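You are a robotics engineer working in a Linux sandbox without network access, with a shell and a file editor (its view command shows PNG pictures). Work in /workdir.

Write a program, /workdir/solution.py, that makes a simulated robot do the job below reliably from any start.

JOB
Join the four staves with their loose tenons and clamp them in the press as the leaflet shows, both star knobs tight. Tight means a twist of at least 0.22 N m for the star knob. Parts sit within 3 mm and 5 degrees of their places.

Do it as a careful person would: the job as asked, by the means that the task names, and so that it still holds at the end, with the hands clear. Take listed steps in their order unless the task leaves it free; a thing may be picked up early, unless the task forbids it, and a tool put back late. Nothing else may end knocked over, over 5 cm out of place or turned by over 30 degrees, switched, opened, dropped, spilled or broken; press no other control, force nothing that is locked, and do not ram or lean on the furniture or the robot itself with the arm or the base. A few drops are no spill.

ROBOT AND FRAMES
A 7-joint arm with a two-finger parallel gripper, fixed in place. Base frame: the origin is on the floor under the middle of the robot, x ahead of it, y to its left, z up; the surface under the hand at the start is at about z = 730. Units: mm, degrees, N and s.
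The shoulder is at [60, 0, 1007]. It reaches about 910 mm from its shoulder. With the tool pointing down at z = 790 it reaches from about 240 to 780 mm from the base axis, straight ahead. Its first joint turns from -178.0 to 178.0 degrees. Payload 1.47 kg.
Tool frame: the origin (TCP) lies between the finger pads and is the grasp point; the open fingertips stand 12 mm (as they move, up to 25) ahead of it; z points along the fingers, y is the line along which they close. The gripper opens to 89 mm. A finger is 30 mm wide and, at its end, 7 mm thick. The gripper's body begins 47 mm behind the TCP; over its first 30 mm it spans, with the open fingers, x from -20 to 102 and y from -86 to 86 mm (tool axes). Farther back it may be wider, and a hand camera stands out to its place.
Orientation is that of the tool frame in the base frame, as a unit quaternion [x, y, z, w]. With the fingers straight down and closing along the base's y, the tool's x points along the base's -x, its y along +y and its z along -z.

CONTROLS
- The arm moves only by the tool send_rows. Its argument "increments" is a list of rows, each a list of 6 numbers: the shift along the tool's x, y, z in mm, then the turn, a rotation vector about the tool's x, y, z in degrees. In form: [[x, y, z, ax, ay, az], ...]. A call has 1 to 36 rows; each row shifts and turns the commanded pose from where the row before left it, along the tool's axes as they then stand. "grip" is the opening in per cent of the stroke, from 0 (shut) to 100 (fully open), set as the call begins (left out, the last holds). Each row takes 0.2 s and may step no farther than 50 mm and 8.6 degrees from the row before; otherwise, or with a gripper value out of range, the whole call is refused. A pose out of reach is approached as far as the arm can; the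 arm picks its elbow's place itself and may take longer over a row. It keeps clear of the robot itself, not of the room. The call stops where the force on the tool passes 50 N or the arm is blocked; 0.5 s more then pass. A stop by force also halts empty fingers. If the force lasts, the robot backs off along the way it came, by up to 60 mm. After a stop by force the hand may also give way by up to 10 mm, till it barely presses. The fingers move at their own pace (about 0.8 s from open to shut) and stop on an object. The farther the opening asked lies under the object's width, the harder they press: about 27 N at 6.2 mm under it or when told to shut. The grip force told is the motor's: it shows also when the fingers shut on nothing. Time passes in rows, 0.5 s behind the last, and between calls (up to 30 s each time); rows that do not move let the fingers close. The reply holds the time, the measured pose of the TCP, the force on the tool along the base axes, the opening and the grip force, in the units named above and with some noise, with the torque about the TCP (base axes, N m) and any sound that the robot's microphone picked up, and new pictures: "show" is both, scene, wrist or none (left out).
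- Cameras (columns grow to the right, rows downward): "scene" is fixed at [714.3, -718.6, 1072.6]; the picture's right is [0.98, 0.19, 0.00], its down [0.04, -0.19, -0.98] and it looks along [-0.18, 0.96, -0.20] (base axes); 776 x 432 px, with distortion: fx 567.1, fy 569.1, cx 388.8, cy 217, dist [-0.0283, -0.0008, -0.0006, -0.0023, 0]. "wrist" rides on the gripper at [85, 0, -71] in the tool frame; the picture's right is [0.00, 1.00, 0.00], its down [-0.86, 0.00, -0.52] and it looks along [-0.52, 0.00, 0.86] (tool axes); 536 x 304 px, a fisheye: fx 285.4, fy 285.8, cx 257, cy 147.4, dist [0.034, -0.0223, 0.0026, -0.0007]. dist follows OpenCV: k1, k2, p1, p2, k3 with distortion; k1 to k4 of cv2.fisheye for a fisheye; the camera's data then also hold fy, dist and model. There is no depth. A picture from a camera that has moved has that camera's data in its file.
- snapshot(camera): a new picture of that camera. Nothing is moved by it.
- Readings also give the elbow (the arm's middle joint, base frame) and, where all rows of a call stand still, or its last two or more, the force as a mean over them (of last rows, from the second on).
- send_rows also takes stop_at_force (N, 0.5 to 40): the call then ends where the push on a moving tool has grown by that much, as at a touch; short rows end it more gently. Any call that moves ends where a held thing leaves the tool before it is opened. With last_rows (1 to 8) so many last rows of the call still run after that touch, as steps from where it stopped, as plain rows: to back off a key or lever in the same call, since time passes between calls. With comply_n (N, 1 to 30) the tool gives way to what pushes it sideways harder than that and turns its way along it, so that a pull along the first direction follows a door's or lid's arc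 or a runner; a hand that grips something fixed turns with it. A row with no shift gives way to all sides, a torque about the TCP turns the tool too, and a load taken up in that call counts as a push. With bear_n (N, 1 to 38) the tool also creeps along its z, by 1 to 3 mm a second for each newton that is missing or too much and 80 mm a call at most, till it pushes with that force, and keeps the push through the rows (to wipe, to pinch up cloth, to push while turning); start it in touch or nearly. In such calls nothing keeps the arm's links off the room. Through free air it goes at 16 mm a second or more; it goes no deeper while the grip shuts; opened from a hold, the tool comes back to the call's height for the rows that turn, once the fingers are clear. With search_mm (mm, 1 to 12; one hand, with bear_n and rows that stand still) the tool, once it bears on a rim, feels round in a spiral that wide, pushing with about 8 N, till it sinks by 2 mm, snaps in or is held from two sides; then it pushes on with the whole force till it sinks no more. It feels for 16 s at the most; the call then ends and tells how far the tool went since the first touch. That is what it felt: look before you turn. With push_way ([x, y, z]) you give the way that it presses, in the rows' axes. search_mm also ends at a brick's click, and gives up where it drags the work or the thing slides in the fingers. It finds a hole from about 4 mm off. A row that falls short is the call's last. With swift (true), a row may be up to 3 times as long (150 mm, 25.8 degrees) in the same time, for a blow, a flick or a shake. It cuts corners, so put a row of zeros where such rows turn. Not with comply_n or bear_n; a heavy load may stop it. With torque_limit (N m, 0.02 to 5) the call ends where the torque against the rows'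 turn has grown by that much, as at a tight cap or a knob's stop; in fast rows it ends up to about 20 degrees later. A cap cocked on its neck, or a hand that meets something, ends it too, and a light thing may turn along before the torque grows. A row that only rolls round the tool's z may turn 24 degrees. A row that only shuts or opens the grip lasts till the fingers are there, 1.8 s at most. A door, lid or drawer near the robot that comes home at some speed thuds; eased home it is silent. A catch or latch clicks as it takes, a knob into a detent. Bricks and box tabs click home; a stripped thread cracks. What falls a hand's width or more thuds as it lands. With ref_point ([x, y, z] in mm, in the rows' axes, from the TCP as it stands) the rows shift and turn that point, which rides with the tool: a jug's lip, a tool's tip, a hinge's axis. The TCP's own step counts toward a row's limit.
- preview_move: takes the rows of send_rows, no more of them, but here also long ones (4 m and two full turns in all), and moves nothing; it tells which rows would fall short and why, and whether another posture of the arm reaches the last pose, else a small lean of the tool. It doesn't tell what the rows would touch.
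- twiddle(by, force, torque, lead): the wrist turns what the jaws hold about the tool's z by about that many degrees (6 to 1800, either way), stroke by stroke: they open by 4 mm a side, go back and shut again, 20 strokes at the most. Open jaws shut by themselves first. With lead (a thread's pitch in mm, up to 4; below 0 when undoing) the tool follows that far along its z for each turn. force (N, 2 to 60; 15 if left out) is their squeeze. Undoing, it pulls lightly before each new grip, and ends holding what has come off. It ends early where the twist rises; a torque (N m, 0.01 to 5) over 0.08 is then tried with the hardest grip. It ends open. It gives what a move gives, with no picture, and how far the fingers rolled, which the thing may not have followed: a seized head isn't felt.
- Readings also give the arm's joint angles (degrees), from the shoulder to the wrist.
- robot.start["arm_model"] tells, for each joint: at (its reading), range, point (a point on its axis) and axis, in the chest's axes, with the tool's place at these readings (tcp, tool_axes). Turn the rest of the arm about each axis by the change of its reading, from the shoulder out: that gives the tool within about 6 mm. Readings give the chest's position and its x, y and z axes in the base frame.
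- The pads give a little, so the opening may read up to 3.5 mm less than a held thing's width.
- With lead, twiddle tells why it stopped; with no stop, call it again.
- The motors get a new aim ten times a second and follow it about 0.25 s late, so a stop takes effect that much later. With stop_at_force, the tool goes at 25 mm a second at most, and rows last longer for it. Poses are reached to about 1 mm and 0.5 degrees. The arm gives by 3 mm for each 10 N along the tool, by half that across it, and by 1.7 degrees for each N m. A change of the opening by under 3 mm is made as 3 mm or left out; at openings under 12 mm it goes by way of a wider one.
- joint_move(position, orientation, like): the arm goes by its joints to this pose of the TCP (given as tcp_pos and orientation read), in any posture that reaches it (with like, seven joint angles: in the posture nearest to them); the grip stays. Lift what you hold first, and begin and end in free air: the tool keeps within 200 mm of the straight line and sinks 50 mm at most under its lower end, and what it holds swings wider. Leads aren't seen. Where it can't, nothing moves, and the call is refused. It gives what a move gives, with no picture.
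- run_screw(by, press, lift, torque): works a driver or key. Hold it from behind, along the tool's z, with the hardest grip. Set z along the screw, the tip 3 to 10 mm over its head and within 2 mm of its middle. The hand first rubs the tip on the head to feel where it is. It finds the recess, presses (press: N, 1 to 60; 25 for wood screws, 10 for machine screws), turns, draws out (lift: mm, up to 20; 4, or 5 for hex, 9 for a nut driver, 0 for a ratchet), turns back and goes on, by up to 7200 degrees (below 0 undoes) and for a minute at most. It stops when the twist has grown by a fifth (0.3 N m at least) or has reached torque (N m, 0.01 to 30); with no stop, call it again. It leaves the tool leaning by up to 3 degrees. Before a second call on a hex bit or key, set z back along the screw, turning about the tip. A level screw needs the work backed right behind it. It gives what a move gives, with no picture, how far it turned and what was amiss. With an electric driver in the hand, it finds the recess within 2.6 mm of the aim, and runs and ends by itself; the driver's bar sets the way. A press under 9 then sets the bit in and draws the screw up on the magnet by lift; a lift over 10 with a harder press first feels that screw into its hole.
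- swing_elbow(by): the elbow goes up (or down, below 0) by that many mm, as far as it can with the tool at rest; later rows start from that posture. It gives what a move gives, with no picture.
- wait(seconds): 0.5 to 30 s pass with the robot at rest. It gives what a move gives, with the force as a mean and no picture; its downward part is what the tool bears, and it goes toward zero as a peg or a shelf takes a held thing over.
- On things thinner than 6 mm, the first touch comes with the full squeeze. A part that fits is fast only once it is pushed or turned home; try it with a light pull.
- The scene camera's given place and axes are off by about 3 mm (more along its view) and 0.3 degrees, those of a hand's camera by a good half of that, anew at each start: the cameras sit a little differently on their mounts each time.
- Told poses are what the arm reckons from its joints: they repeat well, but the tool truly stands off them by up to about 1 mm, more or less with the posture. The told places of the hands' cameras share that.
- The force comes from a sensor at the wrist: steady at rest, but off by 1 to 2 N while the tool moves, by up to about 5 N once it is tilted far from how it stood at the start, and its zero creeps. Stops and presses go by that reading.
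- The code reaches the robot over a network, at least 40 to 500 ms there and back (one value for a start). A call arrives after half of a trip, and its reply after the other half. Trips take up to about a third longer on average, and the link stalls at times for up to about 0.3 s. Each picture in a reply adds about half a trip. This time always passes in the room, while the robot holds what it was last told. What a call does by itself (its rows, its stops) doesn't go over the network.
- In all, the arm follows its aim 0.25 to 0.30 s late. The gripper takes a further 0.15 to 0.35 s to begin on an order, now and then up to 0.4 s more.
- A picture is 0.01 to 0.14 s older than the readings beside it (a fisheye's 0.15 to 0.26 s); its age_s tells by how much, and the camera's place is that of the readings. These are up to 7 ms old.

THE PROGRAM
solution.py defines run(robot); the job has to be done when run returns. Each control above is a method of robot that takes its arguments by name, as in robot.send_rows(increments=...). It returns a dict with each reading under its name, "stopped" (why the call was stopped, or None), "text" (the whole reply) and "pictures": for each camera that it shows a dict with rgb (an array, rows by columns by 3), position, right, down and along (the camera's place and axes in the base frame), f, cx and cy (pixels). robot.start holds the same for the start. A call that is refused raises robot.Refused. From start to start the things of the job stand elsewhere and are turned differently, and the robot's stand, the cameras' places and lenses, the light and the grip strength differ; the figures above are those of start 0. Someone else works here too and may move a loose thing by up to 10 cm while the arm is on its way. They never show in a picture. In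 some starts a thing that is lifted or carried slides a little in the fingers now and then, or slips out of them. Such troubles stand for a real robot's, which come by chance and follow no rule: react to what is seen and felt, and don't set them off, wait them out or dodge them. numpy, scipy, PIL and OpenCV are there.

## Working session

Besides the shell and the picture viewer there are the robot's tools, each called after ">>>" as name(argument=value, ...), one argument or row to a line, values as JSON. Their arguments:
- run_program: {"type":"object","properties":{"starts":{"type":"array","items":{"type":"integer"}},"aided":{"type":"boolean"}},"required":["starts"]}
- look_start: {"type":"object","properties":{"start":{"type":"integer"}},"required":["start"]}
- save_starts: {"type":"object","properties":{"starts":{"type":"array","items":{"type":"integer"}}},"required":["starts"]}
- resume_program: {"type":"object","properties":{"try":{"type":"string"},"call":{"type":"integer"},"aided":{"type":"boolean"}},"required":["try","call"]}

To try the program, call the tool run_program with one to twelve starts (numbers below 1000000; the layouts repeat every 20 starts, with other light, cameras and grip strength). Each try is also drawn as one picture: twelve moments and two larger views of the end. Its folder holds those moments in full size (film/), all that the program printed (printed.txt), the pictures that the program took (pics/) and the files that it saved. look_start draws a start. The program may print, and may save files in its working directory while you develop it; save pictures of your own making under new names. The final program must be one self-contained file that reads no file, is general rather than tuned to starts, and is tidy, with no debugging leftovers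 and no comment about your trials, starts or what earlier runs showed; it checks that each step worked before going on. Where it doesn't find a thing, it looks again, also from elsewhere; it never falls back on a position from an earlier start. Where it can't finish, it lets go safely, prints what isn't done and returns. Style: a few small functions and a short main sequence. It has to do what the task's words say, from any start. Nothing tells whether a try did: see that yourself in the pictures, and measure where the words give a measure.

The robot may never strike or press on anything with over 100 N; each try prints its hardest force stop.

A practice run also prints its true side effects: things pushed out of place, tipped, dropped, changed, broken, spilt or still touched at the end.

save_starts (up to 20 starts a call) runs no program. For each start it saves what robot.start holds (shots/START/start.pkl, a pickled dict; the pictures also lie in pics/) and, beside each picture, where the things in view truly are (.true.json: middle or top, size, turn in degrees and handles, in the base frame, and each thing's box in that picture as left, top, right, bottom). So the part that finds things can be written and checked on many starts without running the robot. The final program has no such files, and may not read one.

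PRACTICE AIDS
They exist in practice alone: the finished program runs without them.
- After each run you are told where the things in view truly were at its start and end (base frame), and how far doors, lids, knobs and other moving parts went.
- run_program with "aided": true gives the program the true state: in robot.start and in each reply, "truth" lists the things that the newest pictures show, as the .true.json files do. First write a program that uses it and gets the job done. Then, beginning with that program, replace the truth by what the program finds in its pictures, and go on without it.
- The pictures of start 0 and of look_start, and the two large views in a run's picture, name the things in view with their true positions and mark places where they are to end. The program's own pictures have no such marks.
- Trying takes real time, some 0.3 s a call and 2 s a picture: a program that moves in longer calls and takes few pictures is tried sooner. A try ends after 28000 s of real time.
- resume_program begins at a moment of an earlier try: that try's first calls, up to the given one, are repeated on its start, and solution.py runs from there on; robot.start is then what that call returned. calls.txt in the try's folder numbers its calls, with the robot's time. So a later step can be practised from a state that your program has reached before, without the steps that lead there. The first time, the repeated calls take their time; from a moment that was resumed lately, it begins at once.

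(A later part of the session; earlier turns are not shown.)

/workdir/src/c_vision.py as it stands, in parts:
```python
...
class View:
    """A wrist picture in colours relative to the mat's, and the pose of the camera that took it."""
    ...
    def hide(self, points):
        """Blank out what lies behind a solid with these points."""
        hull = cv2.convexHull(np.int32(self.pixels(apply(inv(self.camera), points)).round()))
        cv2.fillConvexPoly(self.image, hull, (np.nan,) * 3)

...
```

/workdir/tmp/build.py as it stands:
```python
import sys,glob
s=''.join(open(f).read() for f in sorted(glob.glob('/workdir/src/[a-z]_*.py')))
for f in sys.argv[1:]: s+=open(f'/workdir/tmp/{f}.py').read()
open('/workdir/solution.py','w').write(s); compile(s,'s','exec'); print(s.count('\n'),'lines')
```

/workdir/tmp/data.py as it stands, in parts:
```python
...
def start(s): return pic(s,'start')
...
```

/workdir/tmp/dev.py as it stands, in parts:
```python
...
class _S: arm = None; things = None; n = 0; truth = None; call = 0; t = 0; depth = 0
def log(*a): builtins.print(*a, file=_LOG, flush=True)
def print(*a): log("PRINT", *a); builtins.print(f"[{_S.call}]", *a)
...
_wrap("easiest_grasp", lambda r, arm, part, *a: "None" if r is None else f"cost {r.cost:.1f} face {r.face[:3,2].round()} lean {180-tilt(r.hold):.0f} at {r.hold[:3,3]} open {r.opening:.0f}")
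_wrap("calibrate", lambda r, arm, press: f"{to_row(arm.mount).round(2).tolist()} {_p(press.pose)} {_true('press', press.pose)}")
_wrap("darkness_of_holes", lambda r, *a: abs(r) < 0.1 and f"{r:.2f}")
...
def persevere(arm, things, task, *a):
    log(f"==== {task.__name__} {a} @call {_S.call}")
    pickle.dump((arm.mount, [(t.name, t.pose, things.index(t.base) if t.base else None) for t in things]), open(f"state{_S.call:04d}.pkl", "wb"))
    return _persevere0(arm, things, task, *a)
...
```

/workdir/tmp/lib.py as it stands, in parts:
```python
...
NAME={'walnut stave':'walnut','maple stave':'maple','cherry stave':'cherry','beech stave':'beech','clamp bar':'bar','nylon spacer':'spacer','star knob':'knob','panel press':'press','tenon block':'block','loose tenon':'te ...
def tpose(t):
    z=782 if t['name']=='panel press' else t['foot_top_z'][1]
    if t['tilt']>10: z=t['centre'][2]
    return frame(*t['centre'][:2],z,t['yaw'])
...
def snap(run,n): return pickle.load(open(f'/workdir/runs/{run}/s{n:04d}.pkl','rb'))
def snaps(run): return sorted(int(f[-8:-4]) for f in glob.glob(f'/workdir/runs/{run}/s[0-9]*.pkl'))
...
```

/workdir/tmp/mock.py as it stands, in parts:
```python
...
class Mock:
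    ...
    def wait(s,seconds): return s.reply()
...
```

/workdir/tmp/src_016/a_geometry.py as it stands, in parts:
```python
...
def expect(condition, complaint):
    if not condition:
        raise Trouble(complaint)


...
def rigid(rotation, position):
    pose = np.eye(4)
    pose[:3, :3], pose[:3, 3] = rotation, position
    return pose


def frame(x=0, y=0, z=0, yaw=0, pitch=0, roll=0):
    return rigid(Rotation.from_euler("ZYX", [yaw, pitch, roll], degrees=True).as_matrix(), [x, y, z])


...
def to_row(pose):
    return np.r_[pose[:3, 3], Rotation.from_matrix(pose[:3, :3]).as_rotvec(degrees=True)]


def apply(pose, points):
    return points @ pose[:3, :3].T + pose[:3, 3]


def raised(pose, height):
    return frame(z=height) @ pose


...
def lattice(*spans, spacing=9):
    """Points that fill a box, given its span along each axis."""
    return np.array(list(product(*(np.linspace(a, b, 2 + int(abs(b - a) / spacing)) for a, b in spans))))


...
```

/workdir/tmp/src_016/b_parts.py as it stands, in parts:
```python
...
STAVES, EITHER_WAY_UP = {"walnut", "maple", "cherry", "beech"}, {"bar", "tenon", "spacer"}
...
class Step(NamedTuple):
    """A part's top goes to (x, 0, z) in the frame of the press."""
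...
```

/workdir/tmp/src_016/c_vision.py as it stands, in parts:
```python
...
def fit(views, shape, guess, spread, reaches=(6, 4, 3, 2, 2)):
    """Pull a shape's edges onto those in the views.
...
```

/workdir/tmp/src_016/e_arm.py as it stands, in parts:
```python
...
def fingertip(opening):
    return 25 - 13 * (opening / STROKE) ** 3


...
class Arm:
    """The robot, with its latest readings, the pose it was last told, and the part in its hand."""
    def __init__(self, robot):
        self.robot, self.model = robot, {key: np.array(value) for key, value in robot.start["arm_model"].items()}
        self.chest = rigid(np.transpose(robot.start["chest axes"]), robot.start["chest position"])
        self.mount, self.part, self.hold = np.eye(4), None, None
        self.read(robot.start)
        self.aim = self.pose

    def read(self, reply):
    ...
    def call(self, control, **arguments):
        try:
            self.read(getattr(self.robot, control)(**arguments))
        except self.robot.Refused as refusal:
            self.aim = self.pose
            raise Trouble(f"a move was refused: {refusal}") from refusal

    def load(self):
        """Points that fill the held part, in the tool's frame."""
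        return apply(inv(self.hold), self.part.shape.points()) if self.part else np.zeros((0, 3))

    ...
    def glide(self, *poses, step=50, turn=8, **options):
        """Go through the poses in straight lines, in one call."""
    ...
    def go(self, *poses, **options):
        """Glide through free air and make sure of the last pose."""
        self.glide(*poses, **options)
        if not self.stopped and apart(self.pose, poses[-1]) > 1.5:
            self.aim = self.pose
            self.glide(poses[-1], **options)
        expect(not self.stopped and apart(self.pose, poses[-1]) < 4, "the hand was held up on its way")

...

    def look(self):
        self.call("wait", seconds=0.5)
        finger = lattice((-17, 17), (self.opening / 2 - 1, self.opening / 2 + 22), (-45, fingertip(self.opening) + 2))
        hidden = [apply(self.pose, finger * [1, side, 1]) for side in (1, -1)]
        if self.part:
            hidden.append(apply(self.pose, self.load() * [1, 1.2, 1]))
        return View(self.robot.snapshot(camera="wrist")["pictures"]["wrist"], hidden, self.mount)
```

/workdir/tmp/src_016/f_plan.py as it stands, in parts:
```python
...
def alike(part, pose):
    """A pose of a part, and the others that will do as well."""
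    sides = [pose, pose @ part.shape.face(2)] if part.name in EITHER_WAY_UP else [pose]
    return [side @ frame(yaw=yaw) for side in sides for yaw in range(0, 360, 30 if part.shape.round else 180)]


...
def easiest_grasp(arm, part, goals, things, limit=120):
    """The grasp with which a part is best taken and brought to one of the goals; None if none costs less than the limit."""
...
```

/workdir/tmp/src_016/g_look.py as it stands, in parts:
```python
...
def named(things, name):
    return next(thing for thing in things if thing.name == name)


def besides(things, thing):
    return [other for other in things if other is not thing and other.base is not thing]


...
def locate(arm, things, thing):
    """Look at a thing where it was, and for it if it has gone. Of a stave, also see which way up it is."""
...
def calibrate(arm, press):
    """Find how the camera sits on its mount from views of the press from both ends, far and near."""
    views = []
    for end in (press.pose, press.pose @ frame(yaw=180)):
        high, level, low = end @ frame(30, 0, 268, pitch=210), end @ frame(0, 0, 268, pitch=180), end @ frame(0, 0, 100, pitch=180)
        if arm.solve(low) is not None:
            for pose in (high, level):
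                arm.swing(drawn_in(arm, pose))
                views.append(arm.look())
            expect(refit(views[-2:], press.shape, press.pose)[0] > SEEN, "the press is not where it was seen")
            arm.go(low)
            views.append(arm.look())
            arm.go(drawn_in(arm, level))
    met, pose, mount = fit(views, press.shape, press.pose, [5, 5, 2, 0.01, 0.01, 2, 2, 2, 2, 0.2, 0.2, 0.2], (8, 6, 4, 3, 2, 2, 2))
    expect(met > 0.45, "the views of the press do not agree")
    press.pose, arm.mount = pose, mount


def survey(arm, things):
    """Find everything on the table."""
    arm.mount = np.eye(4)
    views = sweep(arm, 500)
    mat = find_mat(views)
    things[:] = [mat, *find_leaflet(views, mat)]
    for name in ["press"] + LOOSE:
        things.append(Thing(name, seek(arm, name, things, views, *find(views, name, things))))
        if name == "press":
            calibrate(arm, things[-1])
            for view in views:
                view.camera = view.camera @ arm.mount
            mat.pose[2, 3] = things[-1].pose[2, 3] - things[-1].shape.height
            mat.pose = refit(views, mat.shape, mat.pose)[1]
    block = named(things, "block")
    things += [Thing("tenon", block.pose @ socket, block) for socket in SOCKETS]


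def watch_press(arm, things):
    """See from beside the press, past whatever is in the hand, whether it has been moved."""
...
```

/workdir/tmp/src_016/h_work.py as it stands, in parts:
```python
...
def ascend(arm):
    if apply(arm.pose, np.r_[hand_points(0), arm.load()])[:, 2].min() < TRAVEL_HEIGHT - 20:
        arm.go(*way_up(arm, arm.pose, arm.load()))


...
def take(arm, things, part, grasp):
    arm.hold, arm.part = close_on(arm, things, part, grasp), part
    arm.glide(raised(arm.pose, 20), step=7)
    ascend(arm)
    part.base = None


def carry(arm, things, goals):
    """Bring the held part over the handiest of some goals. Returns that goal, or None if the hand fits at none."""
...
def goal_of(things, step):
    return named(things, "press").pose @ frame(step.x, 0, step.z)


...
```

View /workdir/start0/pics/000_scene.png

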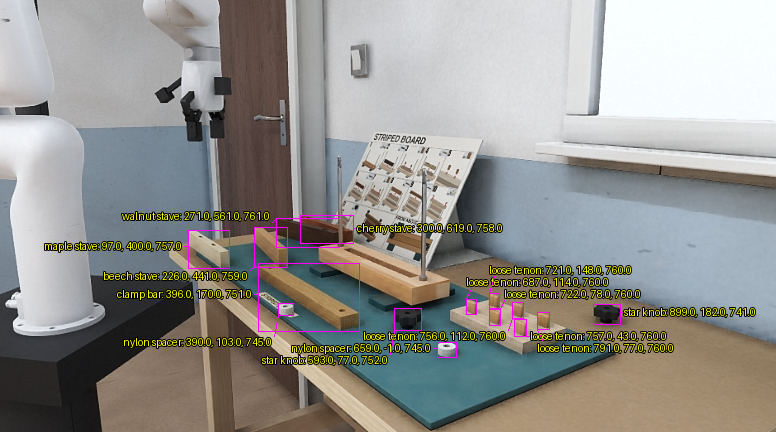

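```bash
cd /workdir && ls runs | tr '\n' ' '; ls tmp | tr '\n' ' '; cat tmp/lg.sh tmp/lg2.sh tmp/lg3.sh; cat tmp/mock.py; cat tmp/p1.py; cat tmp/data.py
```

```text
002_start1 003_start12 004_start10 005_start12 006_start12 007_start12 008_start12 009_start12 010_start12 011_start26 011_start6 012_start100 012_start101 012_start102 012_start103 012_start104 012_start105 012_start106 012_start107 012_start108 012_start109 013_start110 013_start111 013_start112 013_start113 013_start114 013_start115 013_start116 013_start117 013_start118 013_start119 014_start123 014_start127 014_start130 014_start133 014_start135 014_start138 015_start1 015_start12 015_start17 015_start5 016_start200 016_start201 016_start203 016_start205 016_start207 016_start210 016_start211 016_start213 016_start214 016_start215 016_start218 016_start219 a.png b.png b1.py b2.py b3.py b4.py base.py build.py cam.py data.py dev.py h1.py h2.py lg.sh lg2.sh lg3.sh lib.py m0.png m1.png m2.png m3.png mm.py mock.py mont.py mos.py p1.py p2.py p3.py sol_015.py sol_016.py src_016 src_old t1.py t2.py t3.py t4.py t5.py t6.out t6.py t7.py t8.py t9.py v1.py v2.py v3.py w1.py w2.py w3.py w4.py #!/bin/bash
# lg.sh RUN from to : short log
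awk -v a=${2:-0} -v b=${3:-99999} '{ if ($1+0>0) n=$1+0; if (n>=a && n<=b) print }' /workdir/runs/$1/log.txt | grep -v ' snap$' | grep -v ' join ' | grep -v ' wait ' | sed -e 's/np.float64(\([0-9]*\)[.0-9]*)/\1/g' -e 's/mean force.*//' -e 's/ (0.0s)//' -e "s/'//g" -e 's/stopped in row \([0-9]*\): \(.\{28\}\).*/STOP\1 \2/' -e 's/ J3 [-0-9.]*//' -e 's/d(local)/d/' -e 's/  */ /g' -e 's/\[ /[/g' -e 's/, / /g'
#!/bin/bash
# lg2.sh RUN from to : only the lines that matter for seating
/workdir/tmp/lg.sh $1 $2 $3 | grep -E 'refit|snap|seat|stop_at|bear_n|PRINT|====|find|torque' | grep -v 'send9 {stop' | sed -e 's/ J7 [-0-9.]*//' -e 's/STOP\([0-9]*\) the force on the tool change/STOP\1/' -e 's/refit: //' -e 's/\.0 / /g' -e 's/\.0\]/]/g' | cut -c1-200
#!/bin/bash
/workdir/tmp/lg.sh $1 $2 $3 | grep -v '^> ' | sed -e 's/\.0 / /g' -e 's/\.0\]/]/g' -e 's/ J7 [-0-9.]*//' -e 's/ M\[[^]]*\]//' -e 's/ ([0-9.]*s)//' -e 's/STOP\([0-9]*\) the force on the tool change/STOP\1/' -e 's/ e\[[^]]*\]//' -e 's/{grip: \([0-9]*\)[.0-9]*}/g\1/'| cut -c1-170
import lib,p1
from p1 import *
import random
class Mock:
    class Refused(Exception): pass
    def __init__(s,n): s.start=pickle.load(open(f'/workdir/shots/{n%20}/start.pkl','rb')); s.pose=rigid(Rotation.from_quat(s.start['orientation']).as_matrix(),s.start['tcp_pos']); s.op=89; s.n=0; s.w=0; s.turn=0
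    def reply(s,stop=None):
        s.n+=1; a=s.arm.solve(s.pose)
        if a is None: print('unreachable',s.pose[:3,3]); a=s.arm.angles
        return dict(orientation=Rotation.from_matrix(s.pose[:3,:3]).as_quat(),tcp_pos=s.pose[:3,3],opening=s.op,finger_force=27*(s.g==0),stopped=stop,**{'joint angles':a})
    g=100
    def wait(s,seconds): return s.reply()
    def joint_move(s,position,orientation,like): s.pose=rigid(Rotation.from_quat(orientation).as_matrix(),position); return s.reply()
    def send_rows(s,increments,grip=None,**k):
        assert len(increments)<=36,len(increments)
        if grip is not None: s.g=grip; s.op=max(grip*.89,s.w if grip==0 else 0)
        for r in increments:
            assert norm(r[:3])<=50 and (norm(r[3:])<=8.6 or r[3:5]==[0,0]),r
            s.pose=s.pose@from_row(np.array(r,float))
            if 'torque_limit' in k:
                s.turn+=r[5]
                if s.turn>2300: s.turn=0; return s.reply('torque grew')
        if k.get('stop_at_force') and s.arm.part:
            s.pose=raised(s.pose,4 if random.random()<.9 else 18); return s.reply('force')
        if 'bear_n' in k and random.random()<.5: s.pose=raised(s.pose,-14); return s.reply('sank')
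        return s.reply()
n=int(sys.argv[1]); things=world(n); r=Mock(n); arm=r.arm=Arm(r)
class VV: camera=np.eye(4); shows_mat=True
Arm.look=lambda s:VV
lib.refit=lambda v,s,g:(.8,g); lib.find=lambda v,n,o,a=None,l=0:(.8,a); lib.fills_hole=lambda v,p:True; lib.darkness_of_holes=lambda *a:0
c0=lib.close_on
def c(arm,things,part,grasp): r.w=grasp.width; return c0(arm,things,part,grasp)
lib.close_on=c
if len(sys.argv)>2:
    m=named(things,'maple'); m.pose=set_down(m.shape,m.pose@frame(roll=float(sys.argv[2])),740)
    t=things[-1]; t.base=None; t.pose=set_down(t.shape,things[0].pose@frame(150,-60,yaw=40,roll=90),740)
    b=named(things,'bar'); b.pose=set_down(b.shape,b.pose@frame(roll=90),740)
e0=lib.easiest_grasp
def e(arm,part,*a):
    t0=time.time(); g=e0(arm,part,*a)
    if not g or g.cost>3: print('  ',part.name,f't{tilt(part.pose):.0f}',g and f'lean {180-tilt(g.hold):.0f} cost {g.cost:.0f} w{g.width}',f'{time.time()-t0:.1f}s')
    return g
lib.easiest_grasp=e
for task in [*((assemble,s) for s in JOB),*((tighten,s) for s in JOB[-2:])]:
    if not persevere(arm,things,*task): print('FAILED',task)
print(r.n,'calls')
from lib import *
import time,sys
from multiprocessing import Pool
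class R: pass
def world(s):
    T=truth(s); pr=tpose([t for t in T if t['name']=='panel press'][0])
    if pr[:2,1]@pr[:2,3]<0: pr=pr@frame(yaw=180)
    mat=Thing('mat',pr@frame(0,-50,-42)); things=[mat]
    things+=find_leaflet([V(c) for c in views(s)],mat); things.append(Thing('press',pr))
    for t in T:
        n=NAME.get(t['name'])
        if n in LOOSE:
            p=tpose(t)
            if n=='spacer': p[:3,:3]=pr[:3,:3]
            if t['tilt']>10:
                vs=[VM(s,pic(s,k[:-4])) for k in os.listdir(rundir(s)) if k.startswith(n) and k[-5] in 'ab']+[VM(s,c) for c in views(s)]; p=find(vs,n,[mat]+things[1:3],p)[1]
            things.append(Thing(n,p))
    b=named(things,'block')
    return things+[Thing('tenon',b.pose@k,b) for k in SOCKETS]
def mkarm(s):
    r=R(); r.start=pickle.load(open(f'/workdir/shots/{s%20}/start.pkl','rb')); return Arm(r)
def plan(arm,things,part,step,always=False):
    line=''
    for k in range(5):
        others=besides(things,part); goals=alike(part,goal_of(things,step)) if tilt(part.pose)<15 or not part.shape.round else []
        g=easiest_grasp(arm,part,goals,others,40); direct=bool(g); tier=''
        if not g:
            for tier,goals in enumerate(resting_poses(part,others)):
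                if g:=easiest_grasp(arm,part,goals,others): break
        if not g: return line+f' {part.name}:NONE'
        hold=g.face@g.hold; a=awkwardness(arm,part.pose@hold,g.opening,part,hold,others); b,goal=easiest_goal(arm,part,settled(g.face,g.hold),g.width,goals,others)
        if g.cost+a+b>6 or not direct or line or always: line+=f' {part.name[:3]}{tier}(t{tilt(part.pose):.0f}):l{180-tilt(g.hold):.0f},c{g.cost:.0f}+{a:.0f}+{b:.0f}'
        if direct: return line
        part.pose,part.base=goal,None
        if (part.name,tier) in (('spacer',1),('knob',1),('bar',1)): part.pose=frame(*goal[:2,3],740+part.shape.height,heading(goal[:,0]))
    return line+' LOOP'
def one(s):
    cv2.setNumThreads(1)
    arm=mkarm(s); things=world(s); line=f'{s}'; t0=time.time(); press=named(things,'press')
    for step in JOB:
        loose=[t for t in things if t.name==step.part and t.base is not press]
        if not loose: line+=f' {step.part}:missing'; continue
        part=min(loose,key=lambda t:apart(t.pose,goal_of(things,step)))
        line+=plan(arm,things,part,step)
        part.pose,part.base=goal_of(things,step),press
    return line+f' {time.time()-t0:.0f}s'
if __name__=='__main__':
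  with Pool(2) as P:
    for l in P.imap(one,[int(a) for a in sys.argv[1:]] or [100,101,102,123,104,105,106,127,108,109,130,111,112,133,114,135,116,117,138,119]): print(l,flush=True)
import pickle,glob,os,numpy as np
def rundir(s): return glob.glob(f'/workdir/runs/01[234]_start{s}')[0]
def pic(s,n): return pickle.load(open(f'{rundir(s)}/{n}.pkl','rb'))
def views(s): return [pic(s,f'v{k}') for k in range(9) if os.path.exists(f'{rundir(s)}/v{k}.pkl')]
def start(s): return pic(s,'start')
def truth(s):
    T=[]
    for v in views(s)+[start(s)]:
        for t in v['truth'] or []:
            if not any(t['name']==u['name'] and np.linalg.norm(np.subtract(t['centre'],u['centre']))<5 for u in T): T.append(t)
    return T
NEW=[123,127,130,133,135,138]; ALL=list(range(100,120))+NEW
```

```bash
cd /workdir && cat > tmp/k1.py <<'E'
from lib import *
for run in sorted(glob.glob('/workdir/runs/016_*')):
    r=run.split('/')[-1]; best=None
    for n in snaps(r)[::-1]:
        c=snap(r,n); T=c['truth'] or []
        P=[t for t in T if t['name']=='panel press']
        if not P: continue
        p=tpose(P[0]); out=[]
        for t in T:
            d=apply(inv(p),np.array(t['centre'],float))
            if NAME.get(t['name']) in (*STAVES,'tenon','bar') and abs(d[1])<6 and abs(d[0])<100 and d[2]>0: out.append((d[2],f"{NAME[t['name']][:3]}({d[0]:.1f},{d[1]:.1f},t{t['tilt']})"))
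        if len(out)>=7: best=out; break
    if best: print(r[-3:],' '.join(s for _,s in sorted(best)))
print(P[0])
E
python tmp/k1.py; tmp/lg.sh 016_start213 150 215 | cut -c1-190 | head -60
```

```text
200 wal(-0.0,0.0,t0) ten(-69.3,0.0,t0) ten(70.7,0.0,t0) map(1.4,0.0,t0) ten(-43.1,0.7,t0) ten(46.0,0.7,t0) che(2.1,0.7,t0) ten(-77.8,1.4,t0) ten(82.0,1.4,t0) bee(2.8,1.4,t0) bar(-0.7,-0.7,t0)
201 wal(0.0,0.0,t0) ten(-70.0,0.0,t0) ten(70.0,0.0,t0) map(-1.0,0.0,t0) ten(-45.0,0.0,t0) ten(45.0,0.0,t0) che(0.0,0.0,t0) ten(-80.0,0.0,t0) ten(80.0,-1.0,t0) bee(1.0,-1.0,t0) bar(0.0,0.0,t0)
203 wal(0.0,0.0,t0) ten(-70.0,1.0,t1) map(-1.0,1.0,t0) ten(-46.0,1.0,t1) ten(44.0,1.0,t1) che(-2.0,2.0,t0) ten(-82.0,2.0,t0) ten(78.0,2.0,t1) bee(-2.0,2.0,t0) bar(-1.0,1.0,t0)
205 wal(0.0,0.0,t0) ten(-71.0,0.0,t1) ten(69.0,1.0,t1) map(-1.0,1.0,t0) ten(-47.0,1.0,t2) ten(43.0,2.0,t1) che(-2.0,2.0,t0) ten(-82.0,1.0,t0) bee(-1.0,2.0,t0) bar(-1.0,0.0,t0)
207 wal(0.0,0.0,t0) ten(-70.0,1.0,t1) ten(70.0,1.0,t1) map(0.0,1.0,t0) ten(-45.0,1.0,t1) ten(45.0,1.0,t0) che(1.0,2.0,t0) ten(-80.0,2.0,t0) ten(80.0,2.0,t0) bee(0.0,2.0,t0) bar(1.0,0.0,t0)
210 wal(-1.0,0.0,t0) ten(69.0,0.0,t1) ten(-71.0,0.0,t2) map(-2.0,0.0,t0) ten(-47.0,0.0,t3) ten(43.0,0.0,t1) che(-2.0,0.0,t0) ten(81.0,2.0,t58)
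211 wal(0.0,0.0,t0) ten(-69.0,1.0,t0) ten(71.0,1.0,t0) map(1.0,1.0,t0) ten(-44.0,1.0,t1) ten(46.0,1.0,t0) che(0.0,2.0,t0) ten(-80.0,2.0,t0) ten(80.0,1.0,t0) bee(0.0,2.0,t0) bar(0.0,0.0,t0)
213 wal(1.4,0.0,t1) ten(-68.6,-0.7,t1) ten(71.4,-0.7,t2) map(2.1,-0.7,t1) ten(-43.8,-1.4,t1) ten(46.7,-1.4,t1) che(1.4,-1.4,t1) ten(-79.2,-1.4,t1) ten(81.3,-2.1,t1) bee(1.4,-1.4,t1) bar(-0.7,-0.7,t3)
214 wal(2.0,-0.1,t1) ten(-68.0,0.4,t1) ten(72.0,-0.5,t1) map(2.0,-0.1,t1) ten(-43.0,-0.5,t1) ten(47.0,-0.6,t1) che(2.0,-0.1,t1) ten(-78.1,-0.3,t2) ten(82.0,-1.9,t1) bee(1.0,-1.0,t1) bar(-1.0,0.0,t3)
215 wal(0.0,0.0,t0) ten(-69.5,-0.4,t1) ten(70.9,0.5,t1) map(0.8,-0.6,t0) ten(-43.9,-1.0,t0) ten(45.5,-0.3,t1) che(0.8,-0.6,t0) ten(-78.0,-1.1,t0) ten(81.7,-0.7,t0) bee(2.2,-0.5,t0) bar(0.0,0.0,t4)
218 wal(-0.7,0.7,t0) ten(-70.7,0.0,t1) ten(69.3,0.0,t0) map(-1.4,0.0,t0) ten(-46.0,-0.7,t0) ten(43.8,-0.0,t0) che(-0.7,-0.7,t0) ten(-80.6,-1.4,t2) ten(79.2,0.0,t0) bee(-0.7,-0.7,t0) bar(-0.7,-0.7,t0)
219 wal(-0.7,-0.7,t0) ten(-71.4,-0.7,t1) ten(68.6,0.7,t1) map(-1.4,0.0,t0) ten(-47.4,-0.7,t2) ten(43.1,0.7,t1) che(-2.8,0.0,t0) ten(-82.7,-2.1,t2) bee(-3.5,-0.7,t0)
{'name': 'panel press', 'centre': [541.0, 315.0, 854.0], 'size': [320.0, 150.0, 227.0], 'yaw': -45.0, 'tilt': 0, 'foot_top_z': [740.0, 967.0]}
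 150 snap maple T[256.0 343.0 1042.0] y135.0 t0 d[0.1 -0.5 -0.1]
refit: press met 0.66 [398.1 384.6 782.4] y-45.1 t0.0 moved [-0.4 -0.6 -0. -0.1] T[400.0 385.0 854.0] y-45.0 t0 d[1.1 1.6 92.6]
 152 send7 t273 [399.5 384.5 909.4] e[0.6 -0. 0.1] F[-0.5 -0.4 -0.5] M[0.08 -0.08 0.0] op18.0 J7 -86.7 
> seat maple tool goal [398.9 384.5 849.3] @call 152
 153 send18 {stop_at_force: 8} t278 [399.1 385.1 849.1] e[0.2 0.6 3.8] F[-0.3 0.0 0.4] M[0.0 -0.03 0.0] op18.0 J7 -85.8 STOP18 the force on the tool change
 154 send1 {grip: 35.95505617977528} t279 [399.0 385.1 849.1] e[-0.1 0. 0. ] F[-0.4 -0.1 0.1] M[0.03 -0.07 0.0] op32.4 J7 -85.8 
 155 send4 t281 [399.4 385.3 939.6] e[0.4 0.2 0.5] F[-0.4 0.3 0.1] M[-0.02 -0.07 -0.01] op32.4 J7 -85.9 
 158 send6 t284 [399.8 385.1 1049.6] e[0.4 -0.1 -0.4] F[-0.3 -0.1 -0.3] M[0.03 -0.04 -0.02] op32.4 J7 -86.0 
refit: press met 0.29 [398.3 385.2 782.4] y-45.0 t0.0 moved [-0.6 -0. 0. 0. ] T[400.0 385.0 854.0] y-45.0 t0 d[1.3 1.1 92.6]
refit: maple met 0.86 [398.8 384.2 846.4] y-45.2 t0.0 moved [0.4 -0.3 0. -0.2] T[399.0 385.0 829.0] y135.0 t0 d[-0.4 0.7 -0.4]
==== assemble (Step(part=tenon x=-45 z=79),) @call 158
> locate block @call 158
refit: block met 0.68 [630.7 200.6 757.4] y-44.4 t0.0 moved [-0.6 -0.6 0. 0.1] T[632.0 201.0 749.0] y-44.0 t0 d[0.6 1.2 0.1]
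easiest_grasp: cost 0.0 face [0. 0. 1.] lean 0 at [-0. 0. 12.5] open 28 (0.1s)
 166 send6 {grip: 31} t293 [613.9 183.1 877.5] e[0. -0.3 -0.4] F[-0.4 -0.1 0.7] M[0.02 -0.08 -0.01] op28.4 J7 -117.0 
refit: block met 0.62 [631.6 200.2 757.4] y-44.4 t0.0 moved [1. 0.4 0. -0. ] T[632.0 201.0 749.0] y-44.0 t0 d[-0.3 0.9 0.1]
 169 send3 t296 [615.2 183.6 827.9] e[0.4 0.6 -0. ] F[-0.5 0.1 -0.2] M[0.0 -0.09 0.0] op28.4 J7 -116.7 
 170 send9 {stop_at_force: 8} t299 [614.7 182.8 787.9] e[-0.1 -0.2 -0. ] F[-0.4 0.3 0.4] M[-0.02 -0.06 0.0] op28.4 J7 -116.6 
 171 send1 {grip: 0.0} t300 [614.8 182.8 787.9] e[-0. -0.2 -0. ] F[-0.2 0.3 0.3] M[0.0 -0.07 0.01] op6.1 J7 -116.6 
 172 send4 t302 [614.5 182.9 808.6] e[-0.3 0.1 0.7] F[-0.3 0.0 0.1] M[0.0 -0.06 -0.01] op6.1 J7 -116.5 
 173 send9 t304 [614.6 182.7 1068.3] e[0.1 -0.2 0.8] F[-0.4 0.4 0.3] M[-0.04 -0.07 -0.01] op6.1 J7 -116.4 
 176 snap tenon T[258.0 343.0 1041.0] y-45.0 t1 d[-0.3 0.2 0.6]
refit: press met 0.78 [398. 384.7 782.4] y-45.2 t0.0 moved [-0.5 -0.5 0. -0.2] T[400.0 385.0 854.0] y-45.0 t0 d[1.2 1.6 92.6]
 178 send4 t315 [366.9 416.7 934.0] e[0.1 0.1 0.1] F[-0.3 0.2 0.5] M[-0.02 -0.05 -0.01] op6.1 J7 99.0 
 180 snap tenon T[368.0 416.0 907.0] y135.0 t0 d[-1.2 -0.2 0.5]
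refit: press met 0.88 [398.5 384.5 782.4] y-45.1 t0.0 moved [0. -0.3 0. -0.1] T[400.0 385.0 854.0] y-45.0 t0 d[0.7 1.4 92.6]
 181 send2 t318 [366.7 416.0 919.2] e[0. -0.5 0.3] F[-0.4 0.1 -0.2] M[0.0 -0.06 -0.01] op6.1 J7 99.2 
> seat tenon tool goal [366.7 416.5 873.9] @call 181
 182 send14 {stop_at_force: 8} t321 [368.0 417.1 873.2] e[1.3 0.6 3.3] F[-1.1 -1.1 6.4] M[-0.06 -0.03 -0.01] op6.1 J7 99.3 
 183 send1 {grip: 22.58426966292135} t323 [367.8 416.9 873.1] e[1.1 0.4 3.2] F[-0.1 0.2 0.1] M[-0.01 -0.04 -0.01] op20.2 J7 99.3 
 184 send4 t324 [367.7 416.3 963.4] e[-0.2 -0.7 0.3] F[-0.1 -0.1 0.0] M[0.03 -0.03 0.0] op20.2 J7 99.1 
 187 send6 t328 [367.9 416.1 1050.0] e[0.2 -0.2 -0.1] F[-0.3 0.2 0.0] M[-0.01 -0.05 0.01] op20.2 J7 99.0 
refit: press met 0.73 [399.1 384.2 782.4] y-45.1 t0.0 moved [0.6 0.1 0. 0. ] T[400.0 385.0 854.0] y-45.0 t0 d[0.1 1.3 92.6]
refit: tenon met 0.33 [368.2 414.8 861.4] y-45.7 t0.0 moved [1.5 -0.2 -0. -0.6] T[368.0 416.0 846.0] y135.0 t0 d[-1. 0.7 -0.4]
==== assemble (Step(part=tenon x=45 z=79),) @call 187
> locate block @call 187
refit: block met 0.70 [630.6 200.8 757.4] y-44.4 t0.0 moved [-1.2 -0.2 0. 0. ] T[632.0 201.0 749.0] y-44.0 t0 d[0.9 1.1 0.1]
easiest_grasp: cost 0.0 face [0. 0. 1.] lean 0 at [-0. 0. 12.5] open 28 (0.2s)
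 195 send6 {grip: 31} t345 [647.2 217.9 877.7] e[-0.2 -0.1 -0.2] F[-0.4 0.0 0.2] M[0.03 -0.08 0.0] op28.1 J7 64.6 
refit: block met 0.62 [631.3 200.2 757.4] y-44.3 t0.0 moved [0.9 0. 0. 0.1] T[632.0 201.0 749.0] y-44.0 t0 d[-0.1 1.1 0.1]
 198 send2 t347 [648.2 217.1 828.0] e[0.1 -0.3 0.1] F[-0.3 0.2 -0.1] M[-0.01 -0.06 -0.01] op28.1 J7 64.5 
 199 send9 {stop_at_force: 8} t350 [648.2 217.2 787.5] e[0.1 -0.2 -0.4] F[0.0 0.2 0.1] M[-0.02 -0.02 -0.01] op28.1 J7 64.5 
 200 send1 {grip: 0.0} t351 [648.3 217.2 787.6] e[0.2 -0.2 -0.3] F[0.0 0.1 0.3] M[0.0 -0.02 0.0] op6.1 J7 64.5 
 201 send4 t353 [647.8 217.3 808.0] e[-0.5 0.1 0.4] F[-0.5 0.2 0.0] M[-0.02 -0.09 -0.01] op6.1 J7 64.5 
 202 send9 t356 [647.5 217.3 1067.8] e[-0.3 0. 0.6] F[-0.1 0.1 0.4] M[0.0 -0.03 0.0] op6.1 J7 64.5 
 205 snap tenon T[356.0 243.0 1040.0] y-45.0 t1 d[-0.2 -0.3 0.2]
refit: press met 0.79 [399. 383.9 782.4] y-45.1 t0.0 moved [0.1 -0.2 -0. -0.1] T[400.0 385.0 854.0] y-45.0 t0 d[-0.1 1.5 92.6]
 207 send4 t365 [430.5 352.2 933.0] e[-0.1 -0.3 -0.6] F[-0.5 0.0 -0.1] M[0.01 -0.09 -0.01] op6.1 J7 -91.2 
 209 snap tenon T[431.0 352.0 906.0] y135.0 t0 d[-0.4 0.1 -0.1]
refit: press met 0.86 [399.5 383.8 782.4] y-45.1 t0.0 moved [0.6 0.1 0. 0. ] T[400.0 385.0 854.0] y-45.0 t0 d[-0.5 1.2 92.6]
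 210 send2 t368 [430.5 352.2 918.1] e[-0.6 0.1 -0.5] F[-0.4 0.0 0.2] M[0.01 -0.07 0.0] op6.1 J7 -91.2 
> seat tenon tool goal [431.1 352.1 873.6] @call 210
 211 send14 {stop_at_force: 8} t371 [432.0 353.0 873.2] e[0.9 0.9 3.6] F[-1.5 -1.2 7.0] M[-0.01 0.04 0.01] op6.1 J7 -91.2 
 212 send1 {grip: 22.58426966292135} t373 [431.7 352.8 873.1] e[0.6 0.7 3.5] F[-0.6 0.2 -0.1] M[-0.01 -0.1 0.0] op20.2 J7 -91.1 
 213 send4 t375 [432.0 352.6 962.8] e[0.3 -0.3 -0.3] F[-0.6 -0.1 0.0] M[0.03 -0.11 0.0] op20.2 J7 -91.2 
```

```bash
cd /workdir && python - <<'E'
import re
def sub(f,a,b):
    s=open(f).read(); assert s.count(a)==1,(f,a,s.count(a)); open(f,'w').write(s.replace(a,b))
sub('src/e_arm.py','''        self.mount, self.part, self.hold = np.eye(4), None, None
        self.read(robot.start)
        self.aim = self.pose
''','''        self.part, self.hold = None, None
        self.read(robot.start)
        camera = robot.start["pictures"]["wrist"]
        axes = Rotation.from_matrix([camera[axis] for axis in ("right", "down", "along")]).as_matrix().T
        self.aim, self.mount = self.pose, inv(self.pose) @ rigid(axes, camera["position"])
''')
s=open('src/e_arm.py').read(); i=s.index('    def look(self):')
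open('src/e_arm.py','w').write(s[:i]+'''    def look(self):
        """A view past the fingers and their load."""
        self.call("wait", seconds=0.5)
        view = View(self.robot.snapshot(camera="wrist")["pictures"]["wrist"], self.pose @ self.mount)
        finger = lattice((-17, 17), (self.opening / 2 - 1, self.opening / 2 + 22), (-45, fingertip(self.opening) + 2))
        for side in (1, -1):
            view.hide(apply(self.pose, finger * [1, side, 1]))
        if self.part:
            view.hide(apply(self.pose, self.load() * [1, 1.2, 1]))
        return view
''')
sub('src/g_look.py','''    met, pose, mount = fit(views, press.shape, press.pose, [5, 5, 2, 0.01, 0.01, 2, 2, 2, 2, 0.2, 0.2, 0.2], (8, 6, 4, 3, 2, 2, 2))
    expect(met > 0.45, "the views of the press do not agree")
    press.pose, arm.mount = pose, mount
''','''    spread = [5, 5, 2, 0.01, 0.01, 2, 3, 3, 3, 0.3, 0.3, 0.3]
    met, pose, correction = fit(views, press.shape, press.pose, spread, (8, 6, 4, 3, 2, 2, 2))
    expect(met > 0.45, "the views of the press do not agree")
    press.pose, arm.mount = pose, arm.mount @ correction
    return correction
''')
sub('src/g_look.py','''    arm.mount = np.eye(4)
    views = sweep''','''    views = sweep''')
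sub('src/g_look.py','''            calibrate(arm, things[-1])
            for view in views:
                view.camera = view.camera @ arm.mount
''','''            correction = calibrate(arm, things[-1])
            for view in views:
                view.camera = view.camera @ correction
''')
sub('tmp/dev.py','to_row(arm.mount).round(2)','to_row(r).round(2)')
E
cat > tmp/x1.py <<'E'


def trial(arm, tool, dx, dy, dyaw, force=2.5, step=1.5, depth=9):
    t = tool @ frame(dx, dy, 0, dyaw)
    arm.go(raised(t, 32)); arm.go(raised(t, 21))
    e = to_row(inv(tool) @ arm.pose)
    arm.glide(raised(t, depth), step=step, stop_at_force=force)
    stop = arm.stopped[:30]; h = (arm.pose - tool)[2, 3]
    o = arm.robot.wait(seconds=0.5); R = arm.pose[:3, :3]
    log(f"TRIAL {dx} {dy} {dyaw} f{force} s{step} before {e[[0,1,5]]} after {to_row(inv(tool) @ arm.pose)[[0,1,5]]} h {h:.1f} F{R.T @ o['ft_force']} M{(R.T @ o['moment']).round(2).tolist()} {stop}")
    return t
def back(arm):
    arm.aim = arm.pose
    arm.glide(raised(arm.pose, 18), step=4)
def _run0(robot):
    arm, things = Arm(robot), []
    for task in [(survey,), *((assemble, s) for s in [Step("cherry", 0, 24), Step("tenon", -80, 39), Step("tenon", 80, 39)])]:
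        persevere(arm, things, *task)
    step = Step("beech", 0, 62); part = named(things, "beech")
    def fetch(arm, things):
        locate(arm, things, part)
        take(arm, things, part, easiest_grasp(arm, part, alike(part, goal_of(things, step)), besides(things, part), 40))
    persevere(arm, things, fetch)
    def again():
        ascend(arm); watch_press(arm, things)
        goal = carry(arm, things, alike(part, goal_of(things, step)))
        return goal @ arm.hold
    tool = again()
    pickle.dump((arm.mount, arm.hold, tool, [(t.name, t.pose, things.index(t.base) if t.base else None) for t in things]), open("exp.pkl", "wb"))
    log("EXP starts at call", _S.call)
    for group in ([(0,0,0),(0,1,0),(0,-1,0),(0,1.5,0),(0,-1.5,0),(0,2,0),(0,-2,0),(0,2.5,0),(0,-2.5,0),(0,3,0),(0,-3,0),(0,4,0)],
                  [(1,0,0),(-1,0,0),(2,0,0),(-2,0,0),(3,0,0),(-3,0,0),(4,0,0),(-4,0,0),(1.5,1.5,0),(-1.5,-1.5,0),(2,-2,0)],
                  [(0,0,.7),(0,0,-.7),(0,0,1.2),(0,0,-1.2),(0,0,1.7),(0,0,-1.7),(0,2,1.43),(0,-2,1.43),(0,2,-1.43),(0,-2,-1.43),(0,0,0)]):
        for off in group:
            trial(arm, tool, *off); back(arm); arm.look()
        tool = again()
E
python tmp/build.py dev x1
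```

```text
1218 lines
```

>>> run_program(
  starts=[17,12,9],
  aided=true,
)

```text
start 17: the program ran to its end; ended at 568 s after 412 calls; force stops 0; side effects: press beech is still touched; picture: runs/017_start17/film.png
truly, at the start (base frame, mm): walnut stave middle [209.0, 555.0, 761.0], turned -45.0 degrees; loose tenon middle [616.0, 185.0, 760.0], turned -45.0 degrees; loose tenon middle [651.0, 149.0, 760.0], turned -45.0 degrees; maple stave middle [103.0, 449.0, 757.0], turned -45.0 degrees; loose tenon middle [687.0, 114.0, 760.0], turned -45.0 degrees; loose tenon middle [650.0, 218.0, 760.0], turned -45.0 degrees; cherry stave middle [262.0, 608.0, 758.0], turned -45.0 degrees; loose tenon middle [685.0, 183.0, 760.0], turned -45.0 degrees; loose tenon middle [721.0, 148.0, 760.0], turned -45.0 degrees; beech stave middle [174.0, 461.0, 759.0], turned 132.0 degrees; clamp bar middle [340.0, 224.0, 751.0], turned -29.0 degrees; nylon spacer middle [601.0, 250.0, 745.0], turned 65.0 degrees; nylon spacer middle [644.0, -16.0, 745.0], turned -42.0 degrees; star knob middle [486.0, 93.0, 752.0], turned 35.0 degrees; star knob middle [703.0, 41.0, 752.0], turned 140.0 degrees; striped board parts board middle [400.0, 315.0, 735.0], turned -45.0 degrees
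truly, at the end (base frame, mm): walnut stave middle [209.0, 555.0, 761.0], turned -45.0 degrees; loose tenon middle [378.0, 407.0, 806.0], turned -45.0 degrees; loose tenon middle [651.0, 149.0, 760.0], turned -45.0 degrees; maple stave middle [103.0, 449.0, 757.0], turned -45.0 degrees; loose tenon middle [687.0, 114.0, 760.0], turned -45.0 degrees; loose tenon middle [491.0, 294.0, 806.0], turned -45.0 degrees; cherry stave middle [435.0, 351.0, 788.0], turned -45.0 degrees; loose tenon middle [685.0, 183.0, 760.0], turned -45.0 degrees; loose tenon middle [721.0, 148.0, 760.0], turned -45.0 degrees; beech stave middle [433.0, 350.0, 885.0], turned -45.0 degrees; clamp bar middle [340.0, 224.0, 751.0], turned -29.0 degrees; nylon spacer middle [601.0, 250.0, 745.0], turned 65.0 degrees; nylon spacer middle [644.0, -16.0, 745.0], turned -42.0 degrees; star knob middle [486.0, 93.0, 752.0], turned 35.0 degrees; star knob middle [703.0, 41.0, 752.0], turned 140.0 degrees; panel press middle [435.0, 350.0, 854.0], turned -45.0 degrees

start 12: the program ran to its end; ended at 725 s after 431 calls; force stops 0; side effects: press beech is still touched; picture: runs/017_start12/film.png
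truly, at the start (base frame, mm): walnut stave middle [490.0, 195.0, 761.0], turned -90.0 degrees; loose tenon middle [516.0, -355.0, 760.0], turned -90.0 degrees; loose tenon middle [516.0, -405.0, 760.0], turned -90.0 degrees; maple stave middle [328.0, 178.0, 757.0], turned -64.0 degrees; loose tenon middle [516.0, -455.0, 760.0], turned -90.0 degrees; loose tenon middle [564.0, -355.0, 760.0], turned -90.0 degrees; cherry stave middle [579.0, 267.0, 758.0], turned 88.0 degrees; loose tenon middle [564.0, -405.0, 760.0], turned -90.0 degrees; loose tenon middle [564.0, -455.0, 760.0], turned -90.0 degrees; beech stave middle [415.0, 195.0, 759.0], turned -90.0 degrees; clamp bar middle [350.0, -110.0, 751.0], turned -90.0 degrees; nylon spacer middle [572.0, -515.0, 745.0], turned 41.0 degrees; nylon spacer middle [690.0, -325.0, 735.0], turned 26.0 degrees; star knob middle [292.0, -247.0, 752.0], turned 45.0 degrees; star knob middle [452.0, -399.0, 752.0], turned -46.0 degrees
truly, at the end (base frame, mm): walnut stave middle [490.0, 195.0, 761.0], turned -90.0 degrees; loose tenon middle [505.0, -30.0, 806.0], turned -90.0 degrees; loose tenon middle [516.0, -405.0, 760.0], turned -90.0 degrees; maple stave middle [328.0, 178.0, 757.0], turned -64.0 degrees; loose tenon middle [516.0, -455.0, 760.0], turned -90.0 degrees; loose tenon middle [506.0, -190.0, 806.0], turned -90.0 degrees; cherry stave middle [505.0, -110.0, 788.0], turned 90.0 degrees; loose tenon middle [564.0, -405.0, 760.0], turned -90.0 degrees; loose tenon middle [564.0, -455.0, 760.0], turned -90.0 degrees; beech stave middle [506.0, -110.0, 886.0], turned -90.0 degrees; clamp bar middle [350.0, -110.0, 751.0], turned -90.0 degrees; nylon spacer middle [572.0, -515.0, 745.0], turned 41.0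 degrees; nylon spacer middle [690.0, -325.0, 735.0], turned 26.0 degrees; star knob middle [292.0, -247.0, 752.0], turned 45.0 degrees; star knob middle [452.0, -399.0, 752.0], turned -46.0 degrees; panel press middle [505.0, -110.0, 854.0], turned -90.0 degrees
[66] the cherry slipped out of the fingers

start 9: the program ran to its end; ended at 724 s after 405 calls; force stops 0; side effects: press beech is still touched; picture: runs/017_start9/film.png
truly, at the start (base frame, mm): walnut stave middle [438.0, 576.0, 761.0], turned -43.0 degrees; loose tenon middle [687.0, 185.0, 760.0], turned -45.0 degrees; loose tenon middle [722.0, 149.0, 760.0], turned -45.0 degrees; maple stave middle [173.0, 449.0, 757.0], turned -45.0 degrees; loose tenon middle [757.0, 114.0, 760.0], turned -45.0 degrees; loose tenon middle [721.0, 218.0, 760.0], turned -45.0 degrees; cherry stave middle [325.0, 561.0, 758.0], turned 164.0 degrees; loose tenon middle [756.0, 183.0, 760.0], turned -45.0 degrees; loose tenon middle [791.0, 148.0, 760.0], turned -45.0 degrees; beech stave middle [205.0, 361.0, 759.0], turned 138.0 degrees; clamp bar middle [396.0, 240.0, 751.0], turned -45.0 degrees; nylon spacer middle [653.0, 73.0, 745.0], turned -42.0 degrees; nylon spacer middle [659.0, -31.0, 745.0], turned -104.0 degrees; star knob middle [311.0, 249.0, 752.0], turned 126.0 degrees; star knob middle [750.0, 33.0, 752.0], turned 39.0 degrees
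truly, at the end (base frame, mm): walnut stave middle [438.0, 576.0, 761.0], turned -43.0 degrees; loose tenon middle [450.0, 407.0, 806.0], turned -45.0 degrees; loose tenon middle [722.0, 149.0, 760.0], turned -45.0 degrees; maple stave middle [173.0, 449.0, 757.0], turned -45.0 degrees; loose tenon middle [757.0, 114.0, 760.0], turned -45.0 degrees; loose tenon middle [563.0, 294.0, 806.0], turned -45.0 degrees; cherry stave middle [506.0, 350.0, 788.0], turned 135.0 degrees; loose tenon middle [756.0, 183.0, 760.0], turned -45.0 degrees; loose tenon middle [791.0, 148.0, 760.0], turned -45.0 degrees; beech stave middle [506.0, 351.0, 886.0], turned 135.0 degrees; clamp bar middle [396.0, 240.0, 751.0], turned -45.0 degrees; nylon spacer middle [653.0, 73.0, 745.0], turned -42.0 degrees; nylon spacer middle [659.0, -31.0, 745.0], turned -104.0 degrees; star knob middle [311.0, 249.0, 752.0], turned 126.0 degrees; star knob middle [750.0, 33.0, 752.0], turned 39.0 degrees; panel press middle [506.0, 350.0, 854.0], turned -45.0 degrees
```

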